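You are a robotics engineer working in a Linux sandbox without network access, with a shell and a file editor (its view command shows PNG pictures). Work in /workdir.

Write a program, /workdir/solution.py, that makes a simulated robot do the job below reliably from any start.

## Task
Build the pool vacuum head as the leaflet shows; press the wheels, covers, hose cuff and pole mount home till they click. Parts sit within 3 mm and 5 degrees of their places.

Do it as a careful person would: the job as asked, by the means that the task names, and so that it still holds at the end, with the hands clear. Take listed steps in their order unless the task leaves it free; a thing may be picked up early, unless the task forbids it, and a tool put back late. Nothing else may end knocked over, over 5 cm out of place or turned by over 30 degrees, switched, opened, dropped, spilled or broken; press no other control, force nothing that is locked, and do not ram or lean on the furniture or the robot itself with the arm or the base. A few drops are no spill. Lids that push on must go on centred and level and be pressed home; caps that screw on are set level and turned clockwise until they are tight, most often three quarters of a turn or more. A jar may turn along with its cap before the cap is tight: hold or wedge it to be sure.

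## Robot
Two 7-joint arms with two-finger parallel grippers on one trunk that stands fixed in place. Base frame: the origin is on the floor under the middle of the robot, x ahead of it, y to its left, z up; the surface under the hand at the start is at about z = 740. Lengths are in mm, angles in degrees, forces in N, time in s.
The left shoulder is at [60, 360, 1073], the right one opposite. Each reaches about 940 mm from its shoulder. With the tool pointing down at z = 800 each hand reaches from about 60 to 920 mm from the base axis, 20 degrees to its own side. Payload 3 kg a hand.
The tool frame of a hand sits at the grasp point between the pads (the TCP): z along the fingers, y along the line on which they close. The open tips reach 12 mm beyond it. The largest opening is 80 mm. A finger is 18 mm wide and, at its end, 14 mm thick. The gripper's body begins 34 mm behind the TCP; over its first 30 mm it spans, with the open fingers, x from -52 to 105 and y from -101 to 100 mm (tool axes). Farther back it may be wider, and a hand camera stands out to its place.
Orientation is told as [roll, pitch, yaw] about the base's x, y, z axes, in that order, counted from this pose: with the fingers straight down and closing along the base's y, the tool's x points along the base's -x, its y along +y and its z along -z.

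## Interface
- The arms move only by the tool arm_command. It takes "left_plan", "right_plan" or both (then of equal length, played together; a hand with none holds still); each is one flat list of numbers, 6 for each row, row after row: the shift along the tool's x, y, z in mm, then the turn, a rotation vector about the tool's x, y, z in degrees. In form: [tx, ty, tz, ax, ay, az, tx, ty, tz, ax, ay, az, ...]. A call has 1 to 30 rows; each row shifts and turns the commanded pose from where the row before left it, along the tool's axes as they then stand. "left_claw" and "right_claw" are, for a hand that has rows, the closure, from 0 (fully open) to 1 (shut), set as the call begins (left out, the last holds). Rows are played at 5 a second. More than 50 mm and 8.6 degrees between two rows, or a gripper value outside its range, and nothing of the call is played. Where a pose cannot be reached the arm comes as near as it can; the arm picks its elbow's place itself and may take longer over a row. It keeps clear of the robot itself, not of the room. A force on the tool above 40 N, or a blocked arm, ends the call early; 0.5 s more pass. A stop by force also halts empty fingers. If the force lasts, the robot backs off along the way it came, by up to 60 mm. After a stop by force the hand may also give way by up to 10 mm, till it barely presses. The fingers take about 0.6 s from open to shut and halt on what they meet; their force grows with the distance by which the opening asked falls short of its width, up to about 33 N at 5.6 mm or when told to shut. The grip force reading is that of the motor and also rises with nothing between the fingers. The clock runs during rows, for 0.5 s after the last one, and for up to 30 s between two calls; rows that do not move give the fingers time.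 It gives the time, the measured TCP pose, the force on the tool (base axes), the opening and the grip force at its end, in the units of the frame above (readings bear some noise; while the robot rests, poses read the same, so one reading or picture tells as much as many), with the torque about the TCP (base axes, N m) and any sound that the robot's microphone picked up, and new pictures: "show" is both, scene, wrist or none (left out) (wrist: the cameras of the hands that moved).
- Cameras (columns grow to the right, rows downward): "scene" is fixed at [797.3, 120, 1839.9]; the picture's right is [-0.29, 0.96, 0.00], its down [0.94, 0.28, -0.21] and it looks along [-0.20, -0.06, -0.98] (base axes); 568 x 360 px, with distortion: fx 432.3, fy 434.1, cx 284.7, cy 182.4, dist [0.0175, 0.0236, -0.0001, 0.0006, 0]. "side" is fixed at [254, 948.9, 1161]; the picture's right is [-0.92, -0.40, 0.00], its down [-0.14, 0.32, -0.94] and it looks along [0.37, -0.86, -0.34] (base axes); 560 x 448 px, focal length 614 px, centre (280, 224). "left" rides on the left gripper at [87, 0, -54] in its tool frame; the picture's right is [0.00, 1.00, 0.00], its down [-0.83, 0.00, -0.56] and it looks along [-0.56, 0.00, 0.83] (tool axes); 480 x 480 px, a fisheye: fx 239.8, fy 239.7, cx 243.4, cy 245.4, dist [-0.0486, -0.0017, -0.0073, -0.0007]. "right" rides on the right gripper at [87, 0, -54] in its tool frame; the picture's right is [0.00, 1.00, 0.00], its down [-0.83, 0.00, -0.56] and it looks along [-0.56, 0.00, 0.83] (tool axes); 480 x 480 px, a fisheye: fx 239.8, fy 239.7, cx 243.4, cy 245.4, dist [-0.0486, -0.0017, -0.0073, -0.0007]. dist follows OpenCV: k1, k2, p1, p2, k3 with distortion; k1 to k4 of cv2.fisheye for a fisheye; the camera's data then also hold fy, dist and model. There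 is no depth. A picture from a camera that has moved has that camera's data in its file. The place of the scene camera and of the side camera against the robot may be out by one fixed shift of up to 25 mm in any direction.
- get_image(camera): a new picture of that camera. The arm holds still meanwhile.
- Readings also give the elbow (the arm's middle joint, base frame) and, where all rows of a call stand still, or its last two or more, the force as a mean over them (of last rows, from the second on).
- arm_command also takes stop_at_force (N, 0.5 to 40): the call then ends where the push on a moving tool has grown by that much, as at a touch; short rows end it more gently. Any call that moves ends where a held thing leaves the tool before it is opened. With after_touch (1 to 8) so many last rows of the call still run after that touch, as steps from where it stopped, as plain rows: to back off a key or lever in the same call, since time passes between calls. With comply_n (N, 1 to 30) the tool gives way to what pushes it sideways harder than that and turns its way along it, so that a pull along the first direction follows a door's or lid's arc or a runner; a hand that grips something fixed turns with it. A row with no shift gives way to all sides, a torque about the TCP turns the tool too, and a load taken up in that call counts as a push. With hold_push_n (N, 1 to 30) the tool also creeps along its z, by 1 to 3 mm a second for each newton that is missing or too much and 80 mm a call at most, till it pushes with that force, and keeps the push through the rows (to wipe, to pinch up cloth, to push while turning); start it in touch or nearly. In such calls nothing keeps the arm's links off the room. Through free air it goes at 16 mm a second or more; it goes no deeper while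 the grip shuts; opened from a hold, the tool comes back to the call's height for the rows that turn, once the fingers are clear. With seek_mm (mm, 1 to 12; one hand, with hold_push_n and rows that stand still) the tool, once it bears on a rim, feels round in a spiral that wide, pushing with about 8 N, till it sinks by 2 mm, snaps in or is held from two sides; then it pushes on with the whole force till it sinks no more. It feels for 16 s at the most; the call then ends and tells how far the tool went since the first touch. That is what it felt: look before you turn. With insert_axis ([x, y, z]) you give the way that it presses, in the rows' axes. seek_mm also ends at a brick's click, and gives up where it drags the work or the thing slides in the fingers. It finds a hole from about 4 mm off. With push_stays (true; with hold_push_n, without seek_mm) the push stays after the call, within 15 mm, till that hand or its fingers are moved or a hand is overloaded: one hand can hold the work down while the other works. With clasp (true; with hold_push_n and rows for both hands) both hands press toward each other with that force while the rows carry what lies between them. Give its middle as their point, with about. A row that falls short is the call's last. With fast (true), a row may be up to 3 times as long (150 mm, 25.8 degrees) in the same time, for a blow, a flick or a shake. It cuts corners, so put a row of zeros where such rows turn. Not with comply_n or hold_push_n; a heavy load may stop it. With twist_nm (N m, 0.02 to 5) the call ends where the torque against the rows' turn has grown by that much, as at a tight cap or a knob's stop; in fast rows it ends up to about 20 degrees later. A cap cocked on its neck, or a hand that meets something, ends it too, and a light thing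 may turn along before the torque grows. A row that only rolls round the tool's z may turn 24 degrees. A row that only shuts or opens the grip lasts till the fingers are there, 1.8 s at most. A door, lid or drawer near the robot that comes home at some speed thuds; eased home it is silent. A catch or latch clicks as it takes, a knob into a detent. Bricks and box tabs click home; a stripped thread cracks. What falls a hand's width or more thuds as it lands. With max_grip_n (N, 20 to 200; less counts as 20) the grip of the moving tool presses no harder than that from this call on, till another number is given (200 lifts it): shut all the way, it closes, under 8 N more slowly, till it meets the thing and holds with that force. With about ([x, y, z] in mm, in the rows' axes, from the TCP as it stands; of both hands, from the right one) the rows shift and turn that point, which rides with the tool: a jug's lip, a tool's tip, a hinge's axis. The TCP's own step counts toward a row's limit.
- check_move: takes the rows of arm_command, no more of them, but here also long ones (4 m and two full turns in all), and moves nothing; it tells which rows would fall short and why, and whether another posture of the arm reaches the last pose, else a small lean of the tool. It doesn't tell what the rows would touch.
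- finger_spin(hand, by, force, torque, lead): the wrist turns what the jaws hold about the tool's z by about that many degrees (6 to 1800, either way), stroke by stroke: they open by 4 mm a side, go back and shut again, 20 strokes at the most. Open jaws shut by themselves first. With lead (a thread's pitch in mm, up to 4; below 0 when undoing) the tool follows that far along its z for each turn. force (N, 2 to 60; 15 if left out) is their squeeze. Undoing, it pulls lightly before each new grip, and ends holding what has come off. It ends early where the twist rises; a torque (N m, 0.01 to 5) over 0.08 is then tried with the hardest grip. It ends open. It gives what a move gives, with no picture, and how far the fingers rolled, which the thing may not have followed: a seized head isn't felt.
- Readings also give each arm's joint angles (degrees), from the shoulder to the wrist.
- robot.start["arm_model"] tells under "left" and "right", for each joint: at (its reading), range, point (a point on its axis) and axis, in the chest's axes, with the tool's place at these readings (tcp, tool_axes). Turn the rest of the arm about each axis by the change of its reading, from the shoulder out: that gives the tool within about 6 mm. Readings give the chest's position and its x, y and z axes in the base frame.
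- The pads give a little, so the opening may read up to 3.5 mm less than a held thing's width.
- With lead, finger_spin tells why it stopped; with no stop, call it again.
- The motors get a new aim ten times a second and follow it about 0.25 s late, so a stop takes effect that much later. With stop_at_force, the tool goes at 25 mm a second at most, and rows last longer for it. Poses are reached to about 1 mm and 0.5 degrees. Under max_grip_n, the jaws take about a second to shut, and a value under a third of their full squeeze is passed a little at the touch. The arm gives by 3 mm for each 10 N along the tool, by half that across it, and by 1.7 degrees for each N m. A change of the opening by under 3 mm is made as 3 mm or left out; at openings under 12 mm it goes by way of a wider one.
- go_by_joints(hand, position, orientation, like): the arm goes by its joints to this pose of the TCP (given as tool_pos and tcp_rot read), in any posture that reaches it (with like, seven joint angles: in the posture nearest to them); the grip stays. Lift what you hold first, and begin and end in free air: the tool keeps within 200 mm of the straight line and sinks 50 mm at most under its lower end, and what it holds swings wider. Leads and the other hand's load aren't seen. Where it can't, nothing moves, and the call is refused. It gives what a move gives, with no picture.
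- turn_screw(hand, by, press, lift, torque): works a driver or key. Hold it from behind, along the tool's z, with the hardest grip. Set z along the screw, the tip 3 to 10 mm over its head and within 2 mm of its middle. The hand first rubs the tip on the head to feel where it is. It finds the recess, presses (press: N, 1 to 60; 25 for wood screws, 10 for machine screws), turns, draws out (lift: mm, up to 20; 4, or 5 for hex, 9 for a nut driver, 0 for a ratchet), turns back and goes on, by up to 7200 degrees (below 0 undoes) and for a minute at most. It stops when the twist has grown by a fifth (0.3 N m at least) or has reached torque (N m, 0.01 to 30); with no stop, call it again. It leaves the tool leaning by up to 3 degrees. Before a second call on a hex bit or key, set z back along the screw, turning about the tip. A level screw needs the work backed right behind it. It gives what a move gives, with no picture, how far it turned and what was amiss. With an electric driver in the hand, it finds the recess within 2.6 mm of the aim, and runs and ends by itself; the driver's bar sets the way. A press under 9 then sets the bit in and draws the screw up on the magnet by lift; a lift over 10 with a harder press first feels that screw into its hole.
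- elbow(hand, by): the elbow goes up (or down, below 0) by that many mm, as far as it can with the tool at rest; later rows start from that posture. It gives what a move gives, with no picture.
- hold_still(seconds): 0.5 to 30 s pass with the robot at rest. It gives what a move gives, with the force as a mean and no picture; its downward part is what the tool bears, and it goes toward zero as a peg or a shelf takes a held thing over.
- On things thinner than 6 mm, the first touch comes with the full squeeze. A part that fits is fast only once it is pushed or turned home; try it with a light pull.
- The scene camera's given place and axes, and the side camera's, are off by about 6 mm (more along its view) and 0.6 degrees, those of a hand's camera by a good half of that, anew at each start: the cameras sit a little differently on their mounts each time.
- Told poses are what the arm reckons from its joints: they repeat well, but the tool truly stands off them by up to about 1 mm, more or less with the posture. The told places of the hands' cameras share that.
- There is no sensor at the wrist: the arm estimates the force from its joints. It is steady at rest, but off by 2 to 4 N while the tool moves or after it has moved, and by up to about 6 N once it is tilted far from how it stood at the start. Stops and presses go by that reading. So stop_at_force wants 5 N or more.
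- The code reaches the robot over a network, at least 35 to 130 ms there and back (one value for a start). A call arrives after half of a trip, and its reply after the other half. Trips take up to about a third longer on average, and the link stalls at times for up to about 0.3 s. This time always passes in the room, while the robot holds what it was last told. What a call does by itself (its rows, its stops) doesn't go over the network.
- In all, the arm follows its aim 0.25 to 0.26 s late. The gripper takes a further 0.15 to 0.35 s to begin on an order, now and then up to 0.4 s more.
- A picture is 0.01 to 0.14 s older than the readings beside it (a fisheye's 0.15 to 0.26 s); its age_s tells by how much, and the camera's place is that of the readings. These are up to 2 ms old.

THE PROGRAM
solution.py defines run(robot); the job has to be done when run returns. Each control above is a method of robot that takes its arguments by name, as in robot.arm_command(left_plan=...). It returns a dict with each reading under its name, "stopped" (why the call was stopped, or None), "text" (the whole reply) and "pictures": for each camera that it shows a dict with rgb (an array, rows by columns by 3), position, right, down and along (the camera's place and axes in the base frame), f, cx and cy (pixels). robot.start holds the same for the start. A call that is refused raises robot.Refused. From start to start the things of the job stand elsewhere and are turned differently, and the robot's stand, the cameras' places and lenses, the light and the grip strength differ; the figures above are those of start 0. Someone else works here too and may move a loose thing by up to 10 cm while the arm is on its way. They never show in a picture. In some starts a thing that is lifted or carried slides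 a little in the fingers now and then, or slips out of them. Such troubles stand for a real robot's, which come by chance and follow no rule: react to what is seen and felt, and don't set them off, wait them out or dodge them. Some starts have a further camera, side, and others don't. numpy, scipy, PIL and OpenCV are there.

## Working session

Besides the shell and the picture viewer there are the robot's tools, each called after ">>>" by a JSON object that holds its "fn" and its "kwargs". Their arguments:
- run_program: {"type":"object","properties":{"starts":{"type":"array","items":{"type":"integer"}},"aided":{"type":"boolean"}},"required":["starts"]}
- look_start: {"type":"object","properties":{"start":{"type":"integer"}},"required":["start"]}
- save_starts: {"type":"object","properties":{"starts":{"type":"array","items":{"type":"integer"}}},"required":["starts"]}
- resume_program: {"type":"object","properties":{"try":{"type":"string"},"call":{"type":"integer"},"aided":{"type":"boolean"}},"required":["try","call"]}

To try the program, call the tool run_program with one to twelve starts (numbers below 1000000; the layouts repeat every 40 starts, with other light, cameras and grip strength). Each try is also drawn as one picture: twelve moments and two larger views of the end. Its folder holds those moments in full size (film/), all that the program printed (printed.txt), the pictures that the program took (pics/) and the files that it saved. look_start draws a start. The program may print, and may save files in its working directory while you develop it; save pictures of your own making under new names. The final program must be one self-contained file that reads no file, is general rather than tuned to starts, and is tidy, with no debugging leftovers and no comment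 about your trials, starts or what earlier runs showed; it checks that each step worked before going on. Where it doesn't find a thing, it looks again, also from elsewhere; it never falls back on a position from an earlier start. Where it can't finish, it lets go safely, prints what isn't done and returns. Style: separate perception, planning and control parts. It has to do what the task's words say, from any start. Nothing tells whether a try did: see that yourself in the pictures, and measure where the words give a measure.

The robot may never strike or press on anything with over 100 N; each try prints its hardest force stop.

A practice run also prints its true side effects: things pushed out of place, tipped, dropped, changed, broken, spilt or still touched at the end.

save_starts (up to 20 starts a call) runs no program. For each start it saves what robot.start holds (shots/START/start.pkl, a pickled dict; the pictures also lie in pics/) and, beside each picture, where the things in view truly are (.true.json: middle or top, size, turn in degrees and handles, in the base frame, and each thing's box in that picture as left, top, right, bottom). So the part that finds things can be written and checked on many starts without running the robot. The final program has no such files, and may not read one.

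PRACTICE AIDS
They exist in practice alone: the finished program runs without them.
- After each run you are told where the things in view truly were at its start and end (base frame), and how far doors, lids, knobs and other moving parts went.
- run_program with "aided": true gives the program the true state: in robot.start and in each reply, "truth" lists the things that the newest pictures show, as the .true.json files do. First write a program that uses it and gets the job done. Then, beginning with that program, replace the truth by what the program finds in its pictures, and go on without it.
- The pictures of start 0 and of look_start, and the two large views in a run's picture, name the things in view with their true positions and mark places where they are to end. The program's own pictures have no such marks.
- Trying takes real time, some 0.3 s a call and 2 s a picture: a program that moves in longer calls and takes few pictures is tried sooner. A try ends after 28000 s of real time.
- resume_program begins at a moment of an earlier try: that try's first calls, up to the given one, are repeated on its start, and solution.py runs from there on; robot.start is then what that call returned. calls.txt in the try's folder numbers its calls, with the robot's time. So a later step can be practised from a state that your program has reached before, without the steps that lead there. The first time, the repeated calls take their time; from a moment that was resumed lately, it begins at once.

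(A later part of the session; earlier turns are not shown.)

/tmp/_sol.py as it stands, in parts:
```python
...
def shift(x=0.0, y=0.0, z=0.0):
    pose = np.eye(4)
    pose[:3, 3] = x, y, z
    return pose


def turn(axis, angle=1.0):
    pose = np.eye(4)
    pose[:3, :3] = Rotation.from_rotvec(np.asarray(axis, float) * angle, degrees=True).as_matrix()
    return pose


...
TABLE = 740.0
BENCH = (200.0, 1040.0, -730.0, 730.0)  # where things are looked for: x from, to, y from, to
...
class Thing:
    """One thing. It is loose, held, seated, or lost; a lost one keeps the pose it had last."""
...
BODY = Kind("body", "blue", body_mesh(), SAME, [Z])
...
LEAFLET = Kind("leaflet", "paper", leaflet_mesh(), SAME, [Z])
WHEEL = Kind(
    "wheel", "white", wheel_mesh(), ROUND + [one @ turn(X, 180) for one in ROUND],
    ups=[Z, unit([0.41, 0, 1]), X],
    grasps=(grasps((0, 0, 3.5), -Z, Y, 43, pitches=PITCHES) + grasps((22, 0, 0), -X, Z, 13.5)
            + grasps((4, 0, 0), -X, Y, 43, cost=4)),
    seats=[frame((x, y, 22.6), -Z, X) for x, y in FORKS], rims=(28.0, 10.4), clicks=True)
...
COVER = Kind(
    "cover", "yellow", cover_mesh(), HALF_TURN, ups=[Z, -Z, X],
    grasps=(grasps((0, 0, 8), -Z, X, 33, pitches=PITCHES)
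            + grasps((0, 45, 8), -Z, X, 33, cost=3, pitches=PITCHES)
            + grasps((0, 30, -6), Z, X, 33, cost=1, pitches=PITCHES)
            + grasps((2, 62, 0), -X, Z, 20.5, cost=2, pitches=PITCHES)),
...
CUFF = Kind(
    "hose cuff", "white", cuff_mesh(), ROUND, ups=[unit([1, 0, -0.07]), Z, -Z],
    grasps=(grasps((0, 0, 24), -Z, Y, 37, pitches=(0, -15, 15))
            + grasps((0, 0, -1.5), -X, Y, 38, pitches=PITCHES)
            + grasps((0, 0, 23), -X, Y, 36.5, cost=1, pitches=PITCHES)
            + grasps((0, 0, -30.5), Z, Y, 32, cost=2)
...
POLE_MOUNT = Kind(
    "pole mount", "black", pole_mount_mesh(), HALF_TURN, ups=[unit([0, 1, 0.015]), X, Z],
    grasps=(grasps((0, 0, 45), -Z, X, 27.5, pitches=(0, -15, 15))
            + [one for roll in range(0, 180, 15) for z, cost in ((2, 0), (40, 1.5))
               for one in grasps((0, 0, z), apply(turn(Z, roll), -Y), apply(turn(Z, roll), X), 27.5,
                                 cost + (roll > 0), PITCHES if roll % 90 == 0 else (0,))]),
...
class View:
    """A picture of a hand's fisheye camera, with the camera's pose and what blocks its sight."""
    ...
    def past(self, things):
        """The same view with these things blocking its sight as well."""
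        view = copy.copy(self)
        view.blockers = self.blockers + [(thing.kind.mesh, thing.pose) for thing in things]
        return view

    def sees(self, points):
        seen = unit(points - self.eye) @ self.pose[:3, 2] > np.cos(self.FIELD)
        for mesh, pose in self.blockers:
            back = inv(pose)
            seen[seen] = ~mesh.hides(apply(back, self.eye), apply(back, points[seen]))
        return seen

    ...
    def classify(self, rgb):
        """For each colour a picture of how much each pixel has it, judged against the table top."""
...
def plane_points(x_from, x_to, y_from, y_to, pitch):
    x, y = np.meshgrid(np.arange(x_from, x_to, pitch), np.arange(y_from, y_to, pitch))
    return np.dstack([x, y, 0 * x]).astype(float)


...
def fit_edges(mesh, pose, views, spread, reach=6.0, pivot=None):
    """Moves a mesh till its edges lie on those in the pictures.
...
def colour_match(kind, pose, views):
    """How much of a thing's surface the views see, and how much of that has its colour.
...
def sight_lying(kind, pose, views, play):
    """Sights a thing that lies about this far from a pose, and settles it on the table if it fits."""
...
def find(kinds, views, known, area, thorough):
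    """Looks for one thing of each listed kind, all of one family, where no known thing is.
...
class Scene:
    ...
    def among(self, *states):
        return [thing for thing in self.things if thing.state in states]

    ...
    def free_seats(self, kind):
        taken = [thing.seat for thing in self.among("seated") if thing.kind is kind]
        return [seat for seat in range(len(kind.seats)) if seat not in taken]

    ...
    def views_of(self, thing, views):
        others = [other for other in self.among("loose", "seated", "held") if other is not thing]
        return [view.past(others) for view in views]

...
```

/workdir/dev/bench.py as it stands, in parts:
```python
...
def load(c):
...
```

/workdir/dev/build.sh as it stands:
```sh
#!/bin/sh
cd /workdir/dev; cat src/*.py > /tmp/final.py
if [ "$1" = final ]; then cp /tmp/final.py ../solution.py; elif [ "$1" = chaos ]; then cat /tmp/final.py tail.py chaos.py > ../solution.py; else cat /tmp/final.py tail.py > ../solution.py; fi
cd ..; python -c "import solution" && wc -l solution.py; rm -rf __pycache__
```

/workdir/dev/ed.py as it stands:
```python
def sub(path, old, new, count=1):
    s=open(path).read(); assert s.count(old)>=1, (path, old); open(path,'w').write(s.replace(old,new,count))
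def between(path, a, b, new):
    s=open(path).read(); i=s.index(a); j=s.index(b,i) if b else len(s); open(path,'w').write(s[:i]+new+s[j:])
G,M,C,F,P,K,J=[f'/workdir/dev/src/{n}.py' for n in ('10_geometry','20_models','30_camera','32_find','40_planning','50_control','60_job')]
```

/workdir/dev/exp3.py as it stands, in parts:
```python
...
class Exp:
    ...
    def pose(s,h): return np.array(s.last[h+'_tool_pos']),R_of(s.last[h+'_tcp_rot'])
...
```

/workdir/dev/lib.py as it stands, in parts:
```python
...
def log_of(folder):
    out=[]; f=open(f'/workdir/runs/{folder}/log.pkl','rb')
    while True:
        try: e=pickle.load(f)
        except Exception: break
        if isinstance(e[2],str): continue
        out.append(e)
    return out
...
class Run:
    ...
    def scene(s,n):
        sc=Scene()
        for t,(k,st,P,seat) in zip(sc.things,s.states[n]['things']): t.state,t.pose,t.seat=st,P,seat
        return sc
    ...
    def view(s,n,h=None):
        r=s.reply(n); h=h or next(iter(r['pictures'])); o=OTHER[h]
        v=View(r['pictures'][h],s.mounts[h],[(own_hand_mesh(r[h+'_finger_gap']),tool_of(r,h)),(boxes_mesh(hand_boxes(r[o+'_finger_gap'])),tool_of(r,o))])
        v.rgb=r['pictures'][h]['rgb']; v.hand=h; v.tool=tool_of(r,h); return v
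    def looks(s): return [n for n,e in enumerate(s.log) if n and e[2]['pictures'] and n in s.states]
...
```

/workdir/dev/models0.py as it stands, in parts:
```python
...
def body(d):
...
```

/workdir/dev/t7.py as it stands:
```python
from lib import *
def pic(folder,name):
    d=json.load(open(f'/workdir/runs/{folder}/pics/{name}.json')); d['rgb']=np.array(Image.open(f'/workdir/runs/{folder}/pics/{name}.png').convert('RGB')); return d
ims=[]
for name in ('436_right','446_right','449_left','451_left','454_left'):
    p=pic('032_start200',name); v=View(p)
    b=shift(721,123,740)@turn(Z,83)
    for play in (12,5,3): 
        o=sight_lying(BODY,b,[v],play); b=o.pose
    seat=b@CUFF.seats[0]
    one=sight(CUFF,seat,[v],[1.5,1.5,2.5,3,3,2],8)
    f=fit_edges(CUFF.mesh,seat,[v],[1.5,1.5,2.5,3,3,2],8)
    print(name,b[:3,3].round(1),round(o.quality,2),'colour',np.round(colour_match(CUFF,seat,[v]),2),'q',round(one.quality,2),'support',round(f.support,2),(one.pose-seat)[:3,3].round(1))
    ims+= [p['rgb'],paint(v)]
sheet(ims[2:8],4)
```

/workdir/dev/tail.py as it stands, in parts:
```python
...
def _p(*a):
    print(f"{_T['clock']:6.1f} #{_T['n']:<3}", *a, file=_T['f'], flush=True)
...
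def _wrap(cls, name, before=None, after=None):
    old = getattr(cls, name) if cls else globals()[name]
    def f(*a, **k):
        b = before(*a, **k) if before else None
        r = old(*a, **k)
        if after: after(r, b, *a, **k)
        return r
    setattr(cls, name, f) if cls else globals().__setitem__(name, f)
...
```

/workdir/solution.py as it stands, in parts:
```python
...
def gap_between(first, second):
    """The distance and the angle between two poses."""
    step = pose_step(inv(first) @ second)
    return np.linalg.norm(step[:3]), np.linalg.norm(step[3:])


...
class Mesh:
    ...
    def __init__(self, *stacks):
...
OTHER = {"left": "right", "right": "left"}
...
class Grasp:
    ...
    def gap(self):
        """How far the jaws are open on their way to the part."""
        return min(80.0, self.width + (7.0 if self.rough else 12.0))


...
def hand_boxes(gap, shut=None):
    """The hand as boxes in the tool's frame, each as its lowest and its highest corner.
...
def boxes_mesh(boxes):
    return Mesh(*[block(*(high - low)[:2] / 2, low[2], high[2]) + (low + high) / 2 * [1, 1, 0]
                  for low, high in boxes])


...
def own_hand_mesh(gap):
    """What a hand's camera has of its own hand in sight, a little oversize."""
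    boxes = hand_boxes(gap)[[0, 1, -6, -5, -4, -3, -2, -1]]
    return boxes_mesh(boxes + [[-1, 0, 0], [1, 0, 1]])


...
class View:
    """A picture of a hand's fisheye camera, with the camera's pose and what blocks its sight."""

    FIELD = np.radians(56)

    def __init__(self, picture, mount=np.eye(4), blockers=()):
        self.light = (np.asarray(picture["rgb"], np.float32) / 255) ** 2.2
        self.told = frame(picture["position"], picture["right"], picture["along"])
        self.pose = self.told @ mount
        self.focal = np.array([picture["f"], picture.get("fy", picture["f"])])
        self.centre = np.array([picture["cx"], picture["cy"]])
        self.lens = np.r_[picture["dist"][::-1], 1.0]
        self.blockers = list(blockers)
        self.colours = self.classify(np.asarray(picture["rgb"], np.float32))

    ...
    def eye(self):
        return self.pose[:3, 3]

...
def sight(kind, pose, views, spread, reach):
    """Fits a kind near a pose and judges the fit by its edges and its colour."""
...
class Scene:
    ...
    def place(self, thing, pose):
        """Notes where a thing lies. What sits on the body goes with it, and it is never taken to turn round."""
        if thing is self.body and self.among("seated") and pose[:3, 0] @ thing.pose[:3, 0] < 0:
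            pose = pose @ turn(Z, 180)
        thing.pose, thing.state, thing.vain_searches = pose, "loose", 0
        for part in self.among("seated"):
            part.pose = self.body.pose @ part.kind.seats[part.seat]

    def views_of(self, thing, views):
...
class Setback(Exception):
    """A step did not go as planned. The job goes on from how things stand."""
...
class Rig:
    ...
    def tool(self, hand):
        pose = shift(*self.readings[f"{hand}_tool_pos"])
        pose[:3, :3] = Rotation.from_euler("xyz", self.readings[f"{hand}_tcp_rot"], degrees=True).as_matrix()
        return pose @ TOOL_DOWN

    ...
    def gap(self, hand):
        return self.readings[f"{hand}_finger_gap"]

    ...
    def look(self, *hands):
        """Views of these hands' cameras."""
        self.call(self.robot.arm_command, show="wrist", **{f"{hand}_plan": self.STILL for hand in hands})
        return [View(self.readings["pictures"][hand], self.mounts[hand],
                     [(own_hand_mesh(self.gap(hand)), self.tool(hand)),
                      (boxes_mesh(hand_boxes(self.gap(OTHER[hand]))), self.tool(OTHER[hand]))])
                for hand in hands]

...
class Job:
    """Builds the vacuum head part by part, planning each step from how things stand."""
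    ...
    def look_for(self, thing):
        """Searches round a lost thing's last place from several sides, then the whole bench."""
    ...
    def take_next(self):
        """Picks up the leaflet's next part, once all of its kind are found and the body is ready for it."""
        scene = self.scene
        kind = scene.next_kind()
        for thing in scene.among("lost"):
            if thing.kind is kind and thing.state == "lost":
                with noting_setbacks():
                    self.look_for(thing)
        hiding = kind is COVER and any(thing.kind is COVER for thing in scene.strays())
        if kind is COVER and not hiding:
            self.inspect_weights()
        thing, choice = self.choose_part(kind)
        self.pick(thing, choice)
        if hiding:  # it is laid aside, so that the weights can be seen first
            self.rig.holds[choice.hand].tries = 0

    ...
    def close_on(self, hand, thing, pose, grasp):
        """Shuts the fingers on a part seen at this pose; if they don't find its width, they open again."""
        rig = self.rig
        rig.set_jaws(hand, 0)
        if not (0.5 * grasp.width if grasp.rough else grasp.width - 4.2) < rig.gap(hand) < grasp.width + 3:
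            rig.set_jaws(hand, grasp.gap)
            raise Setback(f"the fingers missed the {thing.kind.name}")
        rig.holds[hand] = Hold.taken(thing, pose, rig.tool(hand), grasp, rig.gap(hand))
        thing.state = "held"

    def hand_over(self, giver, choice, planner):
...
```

View /workdir/out/m.png

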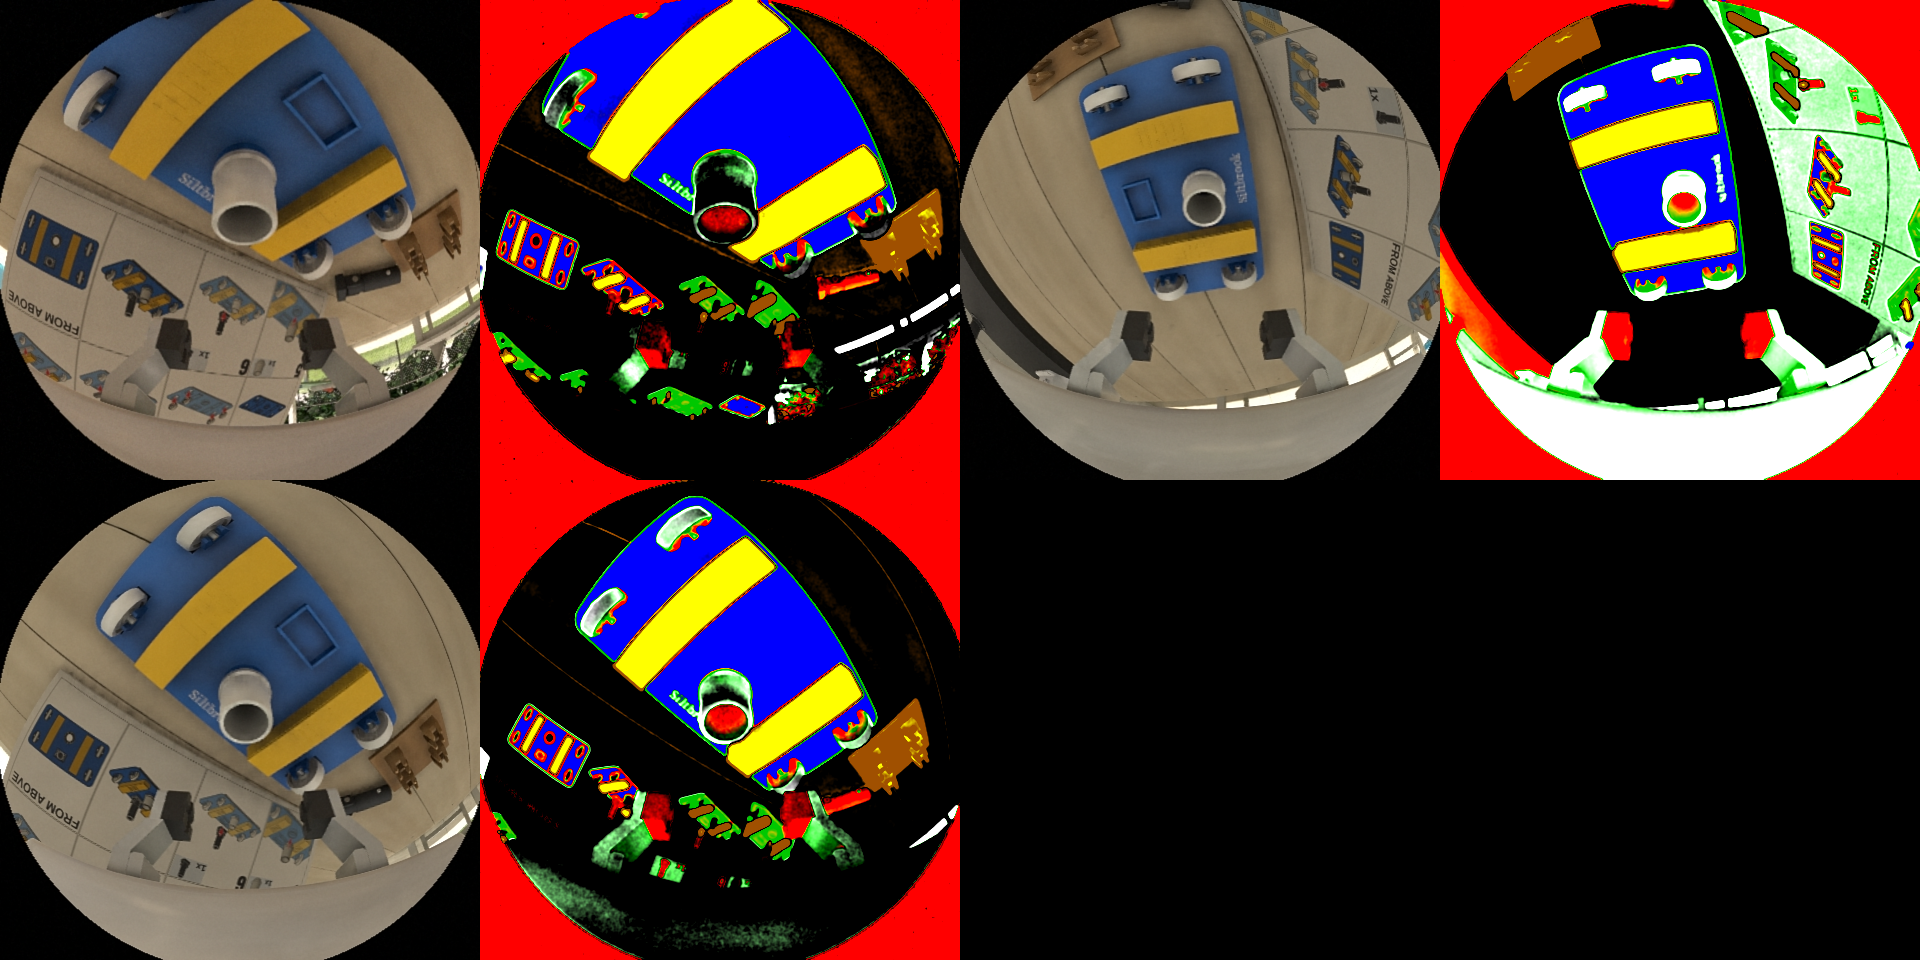

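```bash
cd /workdir; ls runs/*/log.pkl | sed 's#runs/##; s#/log.pkl##' | tr '\n' ' '; echo; grep -lE "does not click" runs/*/printed.txt runs/*/trace.txt 2>/dev/null; echo ---; grep -E "is not in its seat" runs/0[23]*/printed.txt runs/0[23]*/trace.txt 2>/dev/null | cut -c1-140; sed -n 60,100p dev/lib.py; nproc
```

```text
004_start3 005_start3 006_start3 009_start3 010_start1 010_start2 010_start46 013_start20 013_start39 013_start46 013_start5 013_start7 013_start9 014_start48 014_start50 014_start52 014_start53 014_start54 014_start55 015_start48 015_start53 015_start55 015_start58 015_start61 015_start63 016_start48 016_start50 016_start52 016_start53 016_start55 016_start58 016_start61 016_start63 017_start20 017_start39 017_start5 017_start7 018_start101 018_start102 018_start103 018_start104 018_start105 018_start106 018_start107 018_start108 018_start109 018_start110 018_start111 018_start112 019_start102 019_start106 019_start108 019_start109 019_start110 019_start111 020_start113 020_start114 020_start20 020_start39 020_start5 020_start7 021_start113 021_start114 021_start39 021_start5 021_start7 022_start28 022_start33 023_start120 023_start121 023_start122 023_start123 023_start124 023_start125 023_start126 023_start127 023_start128 023_start129 023_start130 023_start131 024_start132 024_start133 024_start134 024_start135 025_start132 025_start136 025_start137 025_start138 025_start139 025_start140 025_start141 025_start142 025_start143 025_start144 025_start145 025_start146 026_start147 026_start148 026_start149 026_start150 026_start151 026_start152 026_start153 026_start154 026_start155 026_start156 026_start157 026_start158 027_start159 027_start160 027_start161 027_start162 027_start163 027_start164 027_start165 027_start166 028_start160 028_start167 028_start168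 028_start169 028_start170 028_start171 028_start172 028_start173 030_start176 030_start178 030_start179 030_start180 030_start182 030_start183 
---
runs/032_start200/printed.txt:Setback: the hose cuff is not in its seat.
runs/028_start160/trace.txt:2135.9 #865 SETBACK the hose cuff is not in its seat
    def __init__(s,folder):
        s.log=log_of(folder); p=f'/workdir/runs/{folder}/states.pkl'
        s.states=pickle.load(open(p,'rb')) if os.path.exists(p) else {n-1:e[3] for n,e in enumerate(s.log) if len(e)>3}
        s.mounts=s.states[max(s.states)]['mounts']
    def scene(s,n):
        sc=Scene()
        for t,(k,st,P,seat) in zip(sc.things,s.states[n]['things']): t.state,t.pose,t.seat=st,P,seat
        return sc
    def reply(s,n): return reply_of(s.log,n)
    def view(s,n,h=None):
        r=s.reply(n); h=h or next(iter(r['pictures'])); o=OTHER[h]
        v=View(r['pictures'][h],s.mounts[h],[(own_hand_mesh(r[h+'_finger_gap']),tool_of(r,h)),(boxes_mesh(hand_boxes(r[o+'_finger_gap'])),tool_of(r,o))])
        v.rgb=r['pictures'][h]['rgb']; v.hand=h; v.tool=tool_of(r,h); return v
    def looks(s): return [n for n,e in enumerate(s.log) if n and e[2]['pictures'] and n in s.states]
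    def crop(s,n,point,things=(),half=70,k=4,h=None):
        v=s.view(n,h); im,sl=zoom(v,v.rgb,point,half,k)
        for mesh,P in things: draw(im,v,mesh,P,k=k)
        return im[sl]
2
```

```bash
cd /workdir/dev; cat > t8.py <<'E'
from lib import *
import sys
out=[]
for folder in sys.argv[2:]:
    R=Run(folder)
    for n in R.looks():
        sc=R.scene(n)
        if sc.leaflet.state!='loose' or sc.body.state!='loose': continue
        v=R.view(n)
        table=v.eye*[1,1,0]+TABLE*Z+plane_points(-350,350,-350,350,10).reshape(-1,3)
        a=v.sees(table); w=v.past([sc.leaflet]); b=w.sees(table)
        if b.sum()>0.85*a.sum(): continue
        w2=copy.copy(v); w2.colours=w.classify(np.asarray(v.rgb,np.float32))
        for t in sc.among('seated','loose'):
            if not t.kind.seats or np.linalg.norm(v.eye-t.pose[:3,3])>280+t.kind.mesh.radius: continue
            s0,c0=colour_match(t.kind,t.pose,sc.views_of(t,[v]))
            if s0<0.7: continue
            s1,c1=colour_match(t.kind,t.pose,sc.views_of(t,[w2]))
            out.append((folder,n,t.kind.name,t.state,b.sum()/a.sum(),c0,c1))
pickle.dump(out,open(sys.argv[1],'wb'))
E
L=($(ls -d ../runs/02[67]_* ../runs/030_* | xargs -n1 basename)); n=${#L[@]}
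(OMP_NUM_THREADS=1 timeout 560 python3 t8.py /tmp/a.pkl ${L[@]:0:n/2} &) ; sleep 3; OMP_NUM_THREADS=1 timeout 560 python3 t8.py /tmp/b.pkl ${L[@]:n/2}; wait; sleep 5; ls -la /tmp/a.pkl /tmp/b.pkl
```

```text
-rw-r--r-- 1 agent agent 31348 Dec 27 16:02 /tmp/a.pkl
-rw-r--r-- 1 agent agent 38831 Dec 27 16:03 /tmp/b.pkl
```

```bash
cd /workdir/dev; python3 - <<'E'
import pickle,numpy as np
o=pickle.load(open('/tmp/a.pkl','rb'))+pickle.load(open('/tmp/b.pkl','rb'))
print(len(o))
for k in ('wheel','weight','cover','hose cuff','pole mount'):
  for st in ('seated','loose'):
    a=np.array([r[5:] for r in o if r[2]==k and r[3]==st])
    if len(a): print(k,st,len(a),'old',np.percentile(a[:,0],[0,2,10,50]).round(2),'new',np.percentile(a[:,1],[0,2,10,50]).round(2),'diff',np.percentile(a[:,1]-a[:,0],[0,2,50,98,100]).round(2))
for r in sorted(o,key=lambda r:r[6]-r[5])[:8]+sorted(o,key=lambda r:r[5]-r[6])[:12]: print(r[:4],np.round(r[4:],2))
E
cat >> t7.py <<'E'
print()
for name in ('446_right','451_left'):
    p=pic('032_start200',name); v=View(p)
    ls=find([LEAFLET],[View(pic('032_start200',n)) for n in ('008_left','011_left','024_right','027_right','006_left','022_right')],[],np.array(BENCH),False)
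    w=v.past([Thing(LEAFLET,ls[0].pose)]); v.colours=w.classify(p['rgb'].astype(np.float32))
    b=shift(721,123,740)@turn(Z,83)
    for play in (12,5,3): b=sight_lying(BODY,b,[v],play).pose
    print(name,ls[0].pose[:3,3].round(),np.round(colour_match(CUFF,b@CUFF.seats[0],[v]),2))
E
python3 t7.py | tail -2
```

```text
918
wheel seated 359 old [0.07 0.35 0.58 0.78] new [0.42 0.53 0.6  0.78] diff [-0.   -0.   -0.    0.32  0.57]
wheel loose 60 old [0.83 0.88 0.92 0.98] new [0.84 0.88 0.93 0.98] diff [-0.   -0.    0.    0.01  0.05]
weight seated 140 old [0.4  0.69 0.81 0.9 ] new [0.4  0.75 0.81 0.91] diff [-0.01 -0.   -0.    0.02  0.41]
weight loose 150 old [0.5  0.66 0.78 0.9 ] new [0.5  0.72 0.79 0.91] diff [-0.   -0.    0.    0.03  0.21]
cover seated 68 old [0.67 0.84 0.87 0.94] new [0.67 0.83 0.87 0.94] diff [-0.02 -0.01 -0.   -0.    0.  ]
cover loose 27 old [0.58 0.58 0.84 0.95] new [0.57 0.57 0.83 0.95] diff [-0.01 -0.01 -0.   -0.   -0.  ]
hose cuff seated 21 old [0.27 0.39 0.58 0.67] new [0.27 0.39 0.58 0.67] diff [-0. -0. -0.  0.  0.]
hose cuff loose 38 old [0.36 0.41 0.5  0.78] new [0.38 0.42 0.51 0.78] diff [-0.   -0.    0.    0.05  0.08]
pole mount seated 9 old [0.84 0.84 0.85 0.93] new [0.84 0.84 0.85 0.93] diff [-0.01 -0.01 -0.    0.    0.  ]
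pole mount loose 46 old [0.78 0.78 0.83 0.92] new [0.73 0.77 0.84 0.92] diff [-0.08 -0.05  0.    0.01  0.06]
('027_start162', 789, 'pole mount', 'loose') [0.49 0.95 0.87]
('027_start164', 162, 'pole mount', 'loose') [0.66 0.78 0.73]
('027_start162', 791, 'pole mount', 'loose') [0.4  0.96 0.92]
('027_start165', 465, 'cover', 'seated') [0.62 0.84 0.83]
('026_start151', 255, 'cover', 'loose') [0.72 0.59 0.57]
('030_start176', 196, 'cover', 'loose') [0.8  0.58 0.57]
('027_start165', 357, 'cover', 'loose') [0.72 0.92 0.91]
('030_start176', 328, 'cover', 'loose') [0.83 0.9  0.89]
('026_start148', 248, 'wheel', 'seated') [0.53 0.07 0.64]
('027_start160', 380, 'wheel', 'seated') [0.61 0.17 0.68]
('027_start160', 220, 'wheel', 'seated') [0.55 0.26 0.72]
('027_start160', 380, 'wheel', 'seated') [0.61 0.18 0.64]
('027_start160', 225, 'wheel', 'seated') [0.57 0.1  0.55]
('027_start160', 220, 'wheel', 'seated') [0.55 0.29 0.74]
('027_start160', 389, 'weight', 'seated') [0.66 0.53 0.94]
('027_start160', 225, 'wheel', 'seated') [0.57 0.2  0.6 ]
('027_start160', 223, 'wheel', 'seated') [0.58 0.34 0.67]
('027_start160', 223, 'wheel', 'seated') [0.58 0.46 0.71]
('026_start148', 248, 'weight', 'loose') [0.53 0.58 0.79]
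('026_start147', 237, 'wheel', 'seated') [0.66 0.46 0.64]
446_right [959. 149. 733.] [1.   0.47]
451_left [959. 149. 733.] [1.  0.7]
```

```bash
cd /workdir/dev; cat > t9.py <<'E'
from lib import *
import sys
out=[]
for folder in sys.argv[2:]:
    R=Run(folder); prev=set()
    looks=R.looks()
    for i,n in enumerate(looks):
        sc=R.scene(n)
        if sc.body.state!='loose': continue
        now={j for j,t in enumerate(sc.things) if t.state=='seated'}
        new=now-prev; prev=now
        if not new: continue
        v=R.view(n); v.colours=v.past([t for t in [sc.leaflet] if t.state=='loose']).classify(np.asarray(v.rgb,np.float32))
        def test(t,label):
            vs=sc.views_of(t,[v]); s,c=colour_match(t.kind,t.pose,vs)
            if s>0.7 and np.linalg.norm(v.eye-t.pose[:3,3])<280:
                f=fit_edges(t.kind.mesh,t.pose,vs,[1,1,1.5,1,1,1],4)
                out.append((folder,n,t.kind.name,label,c,f.support))
        for j in new:
            t=sc.things[j]
            if t.kind.clicks: test(t,'there')
        for k in (WHEEL,COVER,CUFF,POLE_MOUNT):
            for s in sc.free_seats(k): test(Thing(k,sc.body.pose@k.seats[s]),'empty')
pickle.dump(out,open(sys.argv[1],'wb'))
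E
L=($(ls -d ../runs/02[67]_* ../runs/030_* | xargs -n1 basename)); n=${#L[@]}
OMP_NUM_THREADS=1 timeout 560 python3 t9.py /tmp/a.pkl ${L[@]:0:n/2} & OMP_NUM_THREADS=1 timeout 560 python3 t9.py /tmp/b.pkl ${L[@]:n/2}; wait
python3 - <<'E'
import pickle,numpy as np
o=pickle.load(open('/tmp/a.pkl','rb'))+pickle.load(open('/tmp/b.pkl','rb'))
for k in ('wheel','cover','hose cuff','pole mount'):
  for st in ('there','empty'):
    a=np.array([r[4:] for r in o if r[2]==k and r[3]==st])
    if len(a): print(k,st,len(a),'colour',np.percentile(a[:,0],[0,5,50,95,100]).round(2),'support',np.percentile(a[:,1],[0,5,50,95,100]).round(2))
E
```

```text
wheel there 104 colour [0.84 0.85 0.92 0.95 0.96] support [0.81 0.83 0.88 0.92 0.93]
wheel empty 52 colour [0.   0.   0.04 0.1  0.11] support [0.4  0.47 0.57 0.67 0.68]
cover there 50 colour [0.95 0.95 0.96 0.97 0.97] support [0.92 0.92 0.94 0.96 0.97]
cover empty 268 colour [0.   0.   0.   0.   0.02] support [0.06 0.14 0.46 0.59 0.69]
hose cuff there 25 colour [0.61 0.65 0.68 0.73 0.73] support [0.7  0.73 0.77 0.82 0.83]
hose cuff empty 161 colour [0.   0.   0.01 0.05 0.29] support [0.21 0.24 0.28 0.34 0.4 ]
pole mount there 25 colour [0.77 0.77 0.85 0.9  0.91] support [0.5  0.58 0.62 0.65 0.66]
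pole mount empty 126 colour [0.   0.   0.   0.07 0.11] support [0.12 0.15 0.25 0.32 0.34]
```

```bash
cd /workdir/dev; python3 - <<'E'
from ed import *
sub(C,'''    """A picture of a hand's fisheye camera, with the camera's pose and what blocks its sight."""
''','''    """A picture of a hand's fisheye camera, with the camera's pose and what blocks its sight.

    decoys are things whose colour could be taken for that of the table top.
    """
''')
sub(C,"def __init__(self, picture, mount=np.eye(4), blockers=()):","def __init__(self, picture, mount=np.eye(4), blockers=(), decoys=()):")
sub(C,'self.colours = self.classify(np.asarray(picture["rgb"], np.float32))','self.colours = self.past(decoys).classify(np.asarray(picture["rgb"], np.float32))')
sub(K,'''        return [View(self.readings["pictures"][hand], self.mounts[hand],
                     [(own_hand_mesh(self.gap(hand)), self.tool(hand)),
                      (boxes_mesh(hand_boxes(self.gap(OTHER[hand]))), self.tool(OTHER[hand]))])
''','''        paper = [thing for thing in self.scene.among("loose") if thing.kind is LEAFLET]
        return [View(self.readings["pictures"][hand], self.mounts[hand],
                     [(own_hand_mesh(self.gap(hand)), self.tool(hand)),
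                      (boxes_mesh(hand_boxes(self.gap(OTHER[hand]))), self.tool(OTHER[hand]))], paper)
''')
sub(F,'''        """Notes where a thing lies. What sits on the body goes with it, and it is never taken to turn round."""
''','''        """Notes where a thing lies. What sits on the body goes with it, and it is never taken to turn round.

        A part that is found in the seat where it clicked would lift the body along, so it is only pressed again.
        """
''')
sub(F,'''        thing.pose, thing.state, thing.vain_searches = pose, "loose", 0
''','''        thing.pose, thing.state, thing.vain_searches = pose, "loose", 0
        if thing.clicked and gap_between(pose, self.body.pose @ thing.kind.seats[thing.seat])[0] < 7:
            thing.state, thing.unlatched = "seated", True
''')
sub(J,'''                    self.look_for(thing)
        hiding =''','''                    self.look_for(thing)
                if thing.state == "seated":
                    return
        hiding =''')
sub(J,'''        thing.state = "held"
''','''        thing.state, thing.clicked = "held", False
''')
E
cat > alarm.py <<'E'

# ---- development stress test: false alarms at the check of a clicked part ----
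_check = Job.check_seated
_alarms = {}
def _false_alarm(s, hand, thing):
    _check(s, hand, thing)
    if thing.kind.clicks and _alarms.get(thing.kind.name, 0) < (2 if thing.kind is WHEEL else 1) + (thing.kind is COVER):
        _alarms[thing.kind.name] = _alarms.get(thing.kind.name, 0) + 1
        thing.state = 'lost'
        raise Setback('CHAOS false alarm ' + thing.kind.name)
Job.check_seated = _false_alarm
_wrap(Job, 'press', lambda s, t: _p('PRESS', t.kind.name))
E
./build.sh trace && cat alarm.py >> ../solution.py && diff -r /tmp/src_029 src
```

```text
2246 solution.py
diff -r /tmp/src_029/30_camera.py src/30_camera.py
8c8,11
<     """A picture of a hand's fisheye camera, with the camera's pose and what blocks its sight."""
---
>     """A picture of a hand's fisheye camera, with the camera's pose and what blocks its sight.
> 
>     decoys are things whose colour could be taken for that of the table top.
>     """
12c15
<     def __init__(self, picture, mount=np.eye(4), blockers=()):
---
>     def __init__(self, picture, mount=np.eye(4), blockers=(), decoys=()):
20c23
<         self.colours = self.classify(np.asarray(picture["rgb"], np.float32))
---
>         self.colours = self.past(decoys).classify(np.asarray(picture["rgb"], np.float32))
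diff -r /tmp/src_029/32_find.py src/32_find.py
408c408,411
<         """Notes where a thing lies. What sits on the body goes with it, and it is never taken to turn round."""
---
>         """Notes where a thing lies. What sits on the body goes with it, and it is never taken to turn round.
> 
>         A part that is found in the seat where it clicked would lift the body along, so it is only pressed again.
>         """
411a415,416
>         if thing.clicked and gap_between(pose, self.body.pose @ thing.kind.seats[thing.seat])[0] < 7:
>             thing.state, thing.unlatched = "seated", True
diff -r /tmp/src_029/50_control.py src/50_control.py
121a122
>         paper = [thing for thing in self.scene.among("loose") if thing.kind is LEAFLET]
124c125
<                       (boxes_mesh(hand_boxes(self.gap(OTHER[hand]))), self.tool(OTHER[hand]))])
---
>                       (boxes_mesh(hand_boxes(self.gap(OTHER[hand]))), self.tool(OTHER[hand]))], paper)
diff -r /tmp/src_029/60_job.py src/60_job.py
171a172,173
>                 if thing.state == "seated":
>                     return
220c222
<         thing.state = "held"
---
>         thing.state, thing.clicked = "held", False
```

>>> {"fn": "run_program", "kwargs": {"starts": [200,148,199,198], "aided": false}}

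```text
start 200: the program ran to its end; ended at 1280 s after 546 calls; force stops 0; side effects: none; picture: runs/033_start200/film.png
truly, at the start (base frame, mm): vacuum head body middle [721.0, 123.0, 755.0], turned 83.0 degrees; ballast weight middle [470.0, 209.0, 748.0], turned -133.0 degrees; ballast weight middle [791.0, -93.0, 748.0], turned -148.0 degrees; ballast weight middle [540.0, 107.0, 748.0], turned -157.0 degrees; ballast weight middle [566.0, -139.0, 748.0], turned -87.0 degrees; wheel middle [527.0, 448.0, 754.0], turned -145.0 degrees; wheel middle [550.0, 307.0, 754.0], turned -8.0 degrees; wheel middle [547.0, 182.0, 754.0], turned 8.0 degrees; wheel middle [626.0, 506.0, 754.0], turned -163.0 degrees; weight cover middle [692.0, -310.0, 750.0], turned -175.0 degrees; weight cover middle [605.0, -246.0, 750.0], turned 162.0 degrees; hose cuff middle [703.0, 533.0, 761.0], turned 48.0 degrees; pole mount middle [778.0, 365.0, 754.0], turned -121.0 degrees; wheel holder middle [665.0, 365.0, 758.0], turned -92.0 degrees
truly, at the end (base frame, mm): vacuum head body middle [725.0, 119.0, 755.0], turned 84.0 degrees; ballast weight middle [767.0, 183.0, 761.0], turned -96.0 degrees; ballast weight middle [752.0, 48.0, 761.0], turned -96.0 degrees; ballast weight middle [700.0, 190.0, 761.0], turned -97.0 degrees; ballast weight middle [684.0, 54.0, 761.0], turned 84.0 degrees; wheel middle [757.0, -7.0, 763.0], turned 83.0 degrees; wheel middle [666.0, 3.0, 763.0], turned 83.0 degrees; wheel middle [693.0, 245.0, 763.0], turned -96.0 degrees; wheel middle [784.0, 235.0, 763.0], turned 84.0 degrees; weight cover middle [733.0, 187.0, 763.0], turned -96.0 degrees; weight cover middle [717.0, 51.0, 763.0], turned -96.0 degrees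; hose cuff middle [751.0, 116.0, 783.0], turned 34.0 degrees; pole mount middle [681.0, 124.0, 803.0], turned -96.0 degrees
The vacuum head is built.

start 148: the program ran to its end; ended at 1165 s after 494 calls; force stops 0; side effects: none; picture: runs/033_start148/film.png
truly, at the start (base frame, mm): vacuum head body middle [710.0, 0.0, 755.0], turned -90.0 degrees; ballast weight middle [570.0, -82.0, 748.0], turned -141.0 degrees; ballast weight middle [648.0, -243.0, 748.0], turned 170.0 degrees; ballast weight middle [728.0, -250.0, 748.0], turned -163.0 degrees; ballast weight middle [837.0, -128.0, 748.0], turned -147.0 degrees; wheel middle [467.0, 201.0, 754.0], turned -160.0 degrees; wheel middle [809.0, 198.0, 754.0], turned 52.0 degrees; wheel middle [643.0, 388.0, 754.0], turned 63.0 degrees; wheel middle [587.0, 97.0, 754.0], turned 42.0 degrees; weight cover middle [553.0, -364.0, 750.0], turned -74.0 degrees; weight cover middle [733.0, -474.0, 750.0], turned 62.0 degrees; hose cuff middle [912.0, 312.0, 761.0], turned 38.0 degrees; pole mount middle [456.0, 95.0, 754.0], turned 102.0 degrees; wheel holder middle [690.0, 255.0, 758.0], turned -90.0 degrees
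truly, at the end (base frame, mm): vacuum head body middle [718.0, -1.0, 755.0], turned -89.0 degrees; ballast weight middle [684.0, 68.0, 761.0], turned 91.0 degrees; ballast weight middle [685.0, -69.0, 761.0], turned 90.0 degrees; ballast weight middle [753.0, -68.0, 761.0], turned 91.0 degrees; ballast weight middle [751.0, 67.0, 761.0], turned -89.0 degrees; wheel middle [671.0, 121.0, 763.0], turned -89.0 degrees; wheel middle [674.0, -123.0, 763.0], turned 91.0 degrees; wheel middle [766.0, -122.0, 763.0], turned 90.0 degrees; wheel middle [763.0, 122.0, 763.0], turned 90.0 degrees; weight cover middle [719.0, -69.0, 763.0], turned -89.0 degrees; weight cover middle [718.0, 67.0, 763.0], turned 91.0 degrees; hose cuff middle [692.0, -1.0, 783.0], turned -123.0 degrees; pole mount middle [762.0, 0.0, 803.0], turned 91.0 degrees
The vacuum head is built.

start 199: the program ran to its end; ended at 1129 s after 496 calls; force stops 0; side effects: none; picture: runs/033_start199/film.png
truly, at the start (base frame, mm): vacuum head body middle [614.0, 3.0, 755.0], turned -89.0 degrees; ballast weight middle [635.0, -273.0, 748.0], turned 65.0 degrees; ballast weight middle [743.0, -150.0, 748.0], turned -163.0 degrees; ballast weight middle [694.0, -216.0, 748.0], turned 174.0 degrees; ballast weight middle [738.0, -32.0, 748.0], turned 24.0 degrees; wheel middle [487.0, 206.0, 754.0], turned 121.0 degrees; wheel middle [628.0, 254.0, 768.0], turned -59.0 degrees; wheel middle [451.0, 43.0, 754.0], turned -169.0 degrees; wheel middle [365.0, 235.0, 754.0], turned 15.0 degrees; weight cover middle [429.0, -110.0, 750.0], turned -173.0 degrees; weight cover middle [557.0, -437.0, 750.0], turned 49.0 degrees; hose cuff middle [789.0, 282.0, 761.0], turned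 117.0 degrees; pole mount middle [572.0, 426.0, 754.0], turned 80.0 degrees; leaflet middle [907.0, -150.0, 873.0], turned -87.0 degrees; wheel holder middle [632.0, 239.0, 758.0], turned -85.0 degrees
truly, at the end (base frame, mm): vacuum head body middle [621.0, 6.0, 755.0], turned -88.0 degrees; ballast weight middle [656.0, -61.0, 761.0], turned 92.0 degrees; ballast weight middle [652.0, 74.0, 761.0], turned 92.0 degrees; ballast weight middle [589.0, -63.0, 761.0], turned -89.0 degrees; ballast weight middle [584.0, 72.0, 761.0], turned 92.0 degrees; wheel middle [670.0, -115.0, 763.0], turned -88.0 degrees; wheel middle [663.0, 129.0, 763.0], turned 92.0 degrees; wheel middle [579.0, -118.0, 763.0], turned 91.0 degrees; wheel middle [571.0, 126.0, 763.0], turned -88.0 degrees; weight cover middle [619.0, 74.0, 763.0], turned 92.0 degrees; weight cover middle [623.0, -62.0, 763.0], turned 92.0 degrees; hose cuff middle [595.0, 5.0, 783.0], turned 2.0 degrees; pole mount middle [665.0, 7.0, 803.0], turned -88.0 degrees
The vacuum head is built.

start 198: the program ran to its end; ended at 1173 s after 504 calls; force stops 0; side effects: none; picture: runs/033_start198/film.png
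truly, at the start (base frame, mm): vacuum head body middle [482.0, -39.0, 755.0], turned -176.0 degrees; ballast weight middle [611.0, 121.0, 748.0], turned 72.0 degrees; ballast weight middle [712.0, -50.0, 748.0], turned 150.0 degrees; ballast weight middle [642.0, -225.0, 748.0], turned 119.0 degrees; ballast weight middle [626.0, -499.0, 748.0], turned -130.0 degrees; wheel middle [690.0, 362.0, 754.0], turned -13.0 degrees; wheel middle [782.0, 437.0, 754.0], turned 123.0 degrees; wheel middle [743.0, 122.0, 754.0], turned -179.0 degrees; wheel middle [507.0, 363.0, 754.0], turned 82.0 degrees; weight cover middle [503.0, -372.0, 750.0], turned -104.0 degrees; weight cover middle [659.0, -356.0, 750.0], turned -37.0 degrees; hose cuff middle [460.0, 186.0, 761.0], turned 82.0 degrees; pole mount middle [806.0, 262.0, 754.0], turned 74.0 degrees; wheel holder middle [590.0, 255.0, 758.0], turned -90.0 degrees
truly, at the end (base frame, mm): vacuum head body middle [483.0, -39.0, 755.0], turned -175.0 degrees; ballast weight middle [413.0, -12.0, 761.0], turned -175.0 degrees; ballast weight middle [418.0, -78.0, 761.0], turned -175.0 degrees; ballast weight middle [554.0, -67.0, 761.0], turned -175.0 degrees; ballast weight middle [548.0, 1.0, 761.0], turned -175.0 degrees; wheel middle [601.0, 16.0, 763.0], turned -176.0 degrees; wheel middle [365.0, -95.0, 763.0], turned -175.0 degrees; wheel middle [357.0, -3.0, 763.0], turned -175.0 degrees; wheel middle [608.0, -75.0, 763.0], turned -175.0 degrees; weight cover middle [550.0, -34.0, 763.0], turned 5.0 degrees; weight cover middle [415.0, -45.0, 763.0], turned 5.0 degrees; hose cuff middle [481.0, -13.0, 783.0], turned -24.0 degrees; pole mount middle [486.0, -83.0, 803.0], turned -175.0 degrees
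The vacuum head is built.
```

```bash
cd /workdir; for s in 200 148 199 198; do echo "== $s"; grep -E "SETBACK|PRESS|PICK|SETDOWN|Traceback|pop" runs/033_start$s/trace.txt | cut -c9-70 | sed 's/ cost.*//; s/SETBACK //' | tr -s ' ' | tr '\n' ';'; echo; grep -E "missing .* seated" runs/033_start$s/trace.txt | awk '{print $NF}' | tr '\n' ' '; echo; done
```

```text
== 200
39 PICK wheel left;71 CHAOS false alarm wheel;76 PRESS wheel;82 PICK wheel right;88 the wheel is no longer where it was;89 PICK wheel right;124 CHAOS false alarm wheel;128 PRESS wheel;134 PICK wheel left;165 PICK wheel left;204 the wheel can't be brought to its seat as it is;241 PICK weight left;265 PICK weight left;289 PICK weight right;314 PICK weight right;356 PICK cover right;380 CHAOS false alarm cover;385 PRESS cover;395 PICK cover right;405 SETDOWN right;420 PICK cover left;443 CHAOS false alarm cover;447 PRESS cover;453 PICK hose cuff left;487 CHAOS false alarm hose cuff;492 PRESS hose cuff;498 PICK pole mount left;534 CHAOS false alarm pole mount;539 PRESS pole mount;
0.90 0.91 0.92 0.92 0.97 0.97 0.70 0.85 
== 148
39 PICK wheel left;71 CHAOS false alarm wheel;75 PRESS wheel;81 PICK wheel left;117 CHAOS false alarm wheel;121 PRESS wheel;127 PICK wheel right;130 the wheel is no longer where it was;131 PICK wheel right;167 PICK wheel left;199 PICK weight right;223 PICK weight right;247 PICK weight right;271 PICK weight right;316 PICK cover right;339 CHAOS false alarm cover;343 PRESS cover;353 PICK cover right;376 CHAOS false alarm cover;381 PRESS cover;391 PICK hose cuff left;396 the hose cuff is no longer where it was;401 PICK hose cuff left;435 CHAOS false alarm hose cuff;439 PRESS hose cuff;445 PICK pole mount left;482 CHAOS false alarm pole mount;486 PRESS pole mount;
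0.92 0.92 0.90 0.93 0.96 0.95 0.68 0.89 
== 199
39 PICK wheel left;57 CHAOS false alarm wheel;61 PRESS wheel;67 PICK wheel left;103 CHAOS false alarm wheel;107 PRESS wheel;113 PICK wheel left;149 PICK wheel right;191 PICK weight right;216 PICK weight right;240 PICK weight right;278 PICK weight right;322 PICK cover right;346 CHAOS false alarm cover;350 PRESS cover;361 PICK cover right;385 CHAOS false alarm cover;390 PRESS cover;396 PICK hose cuff left;432 CHAOS false alarm hose cuff;437 PRESS hose cuff;443 PICK pole mount left;484 CHAOS false alarm pole mount;489 PRESS pole mount;
0.93 0.88 0.95 0.92 0.96 0.96 0.69 0.75 
== 198
39 PICK wheel left;71 CHAOS false alarm wheel;75 PRESS wheel;81 PICK wheel left;115 CHAOS false alarm wheel;120 PRESS wheel;126 PICK wheel left;137 the wheel slipped out of the fingers;141 PICK wheel left;172 PICK wheel left;178 the way to the wheel is not free;179 PICK wheel left;184 the wheel is no longer where it was;189 PICK wheel left;198 SETDOWN left;208 PICK wheel right;241 PICK weight right;266 PICK weight right;290 PICK weight right;314 PICK weight left;344 PICK cover right;367 CHAOS false alarm cover;371 PRESS cover;381 PICK cover right;404 CHAOS false alarm cover;408 PRESS cover;414 PICK hose cuff left;447 CHAOS false alarm hose cuff;451 PRESS hose cuff;457 PICK pole mount left;493 CHAOS false alarm pole mount;497 PRESS pole mount;
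0.95 0.91 0.94 0.86 0.96 0.96 0.69 0.86 
```

```bash
cd /workdir/dev; ./build.sh final; cp ../solution.py /tmp/final_034.py; cp -r src /tmp/src_034; md5sum ../solution.py; grep -nE "CHAOS|trace|pickle|open\(|truth" ../solution.py; awk 'length>120' ../solution.py | wc -l; tail -8 ../solution.py
```

```text
2173 solution.py
a3ecf1eec522bff1192dcbe6cfee825b  ../solution.py
0


def run(robot):
    job = Job(robot)
    try:
        job.build()
    finally:
        job.finish()
```

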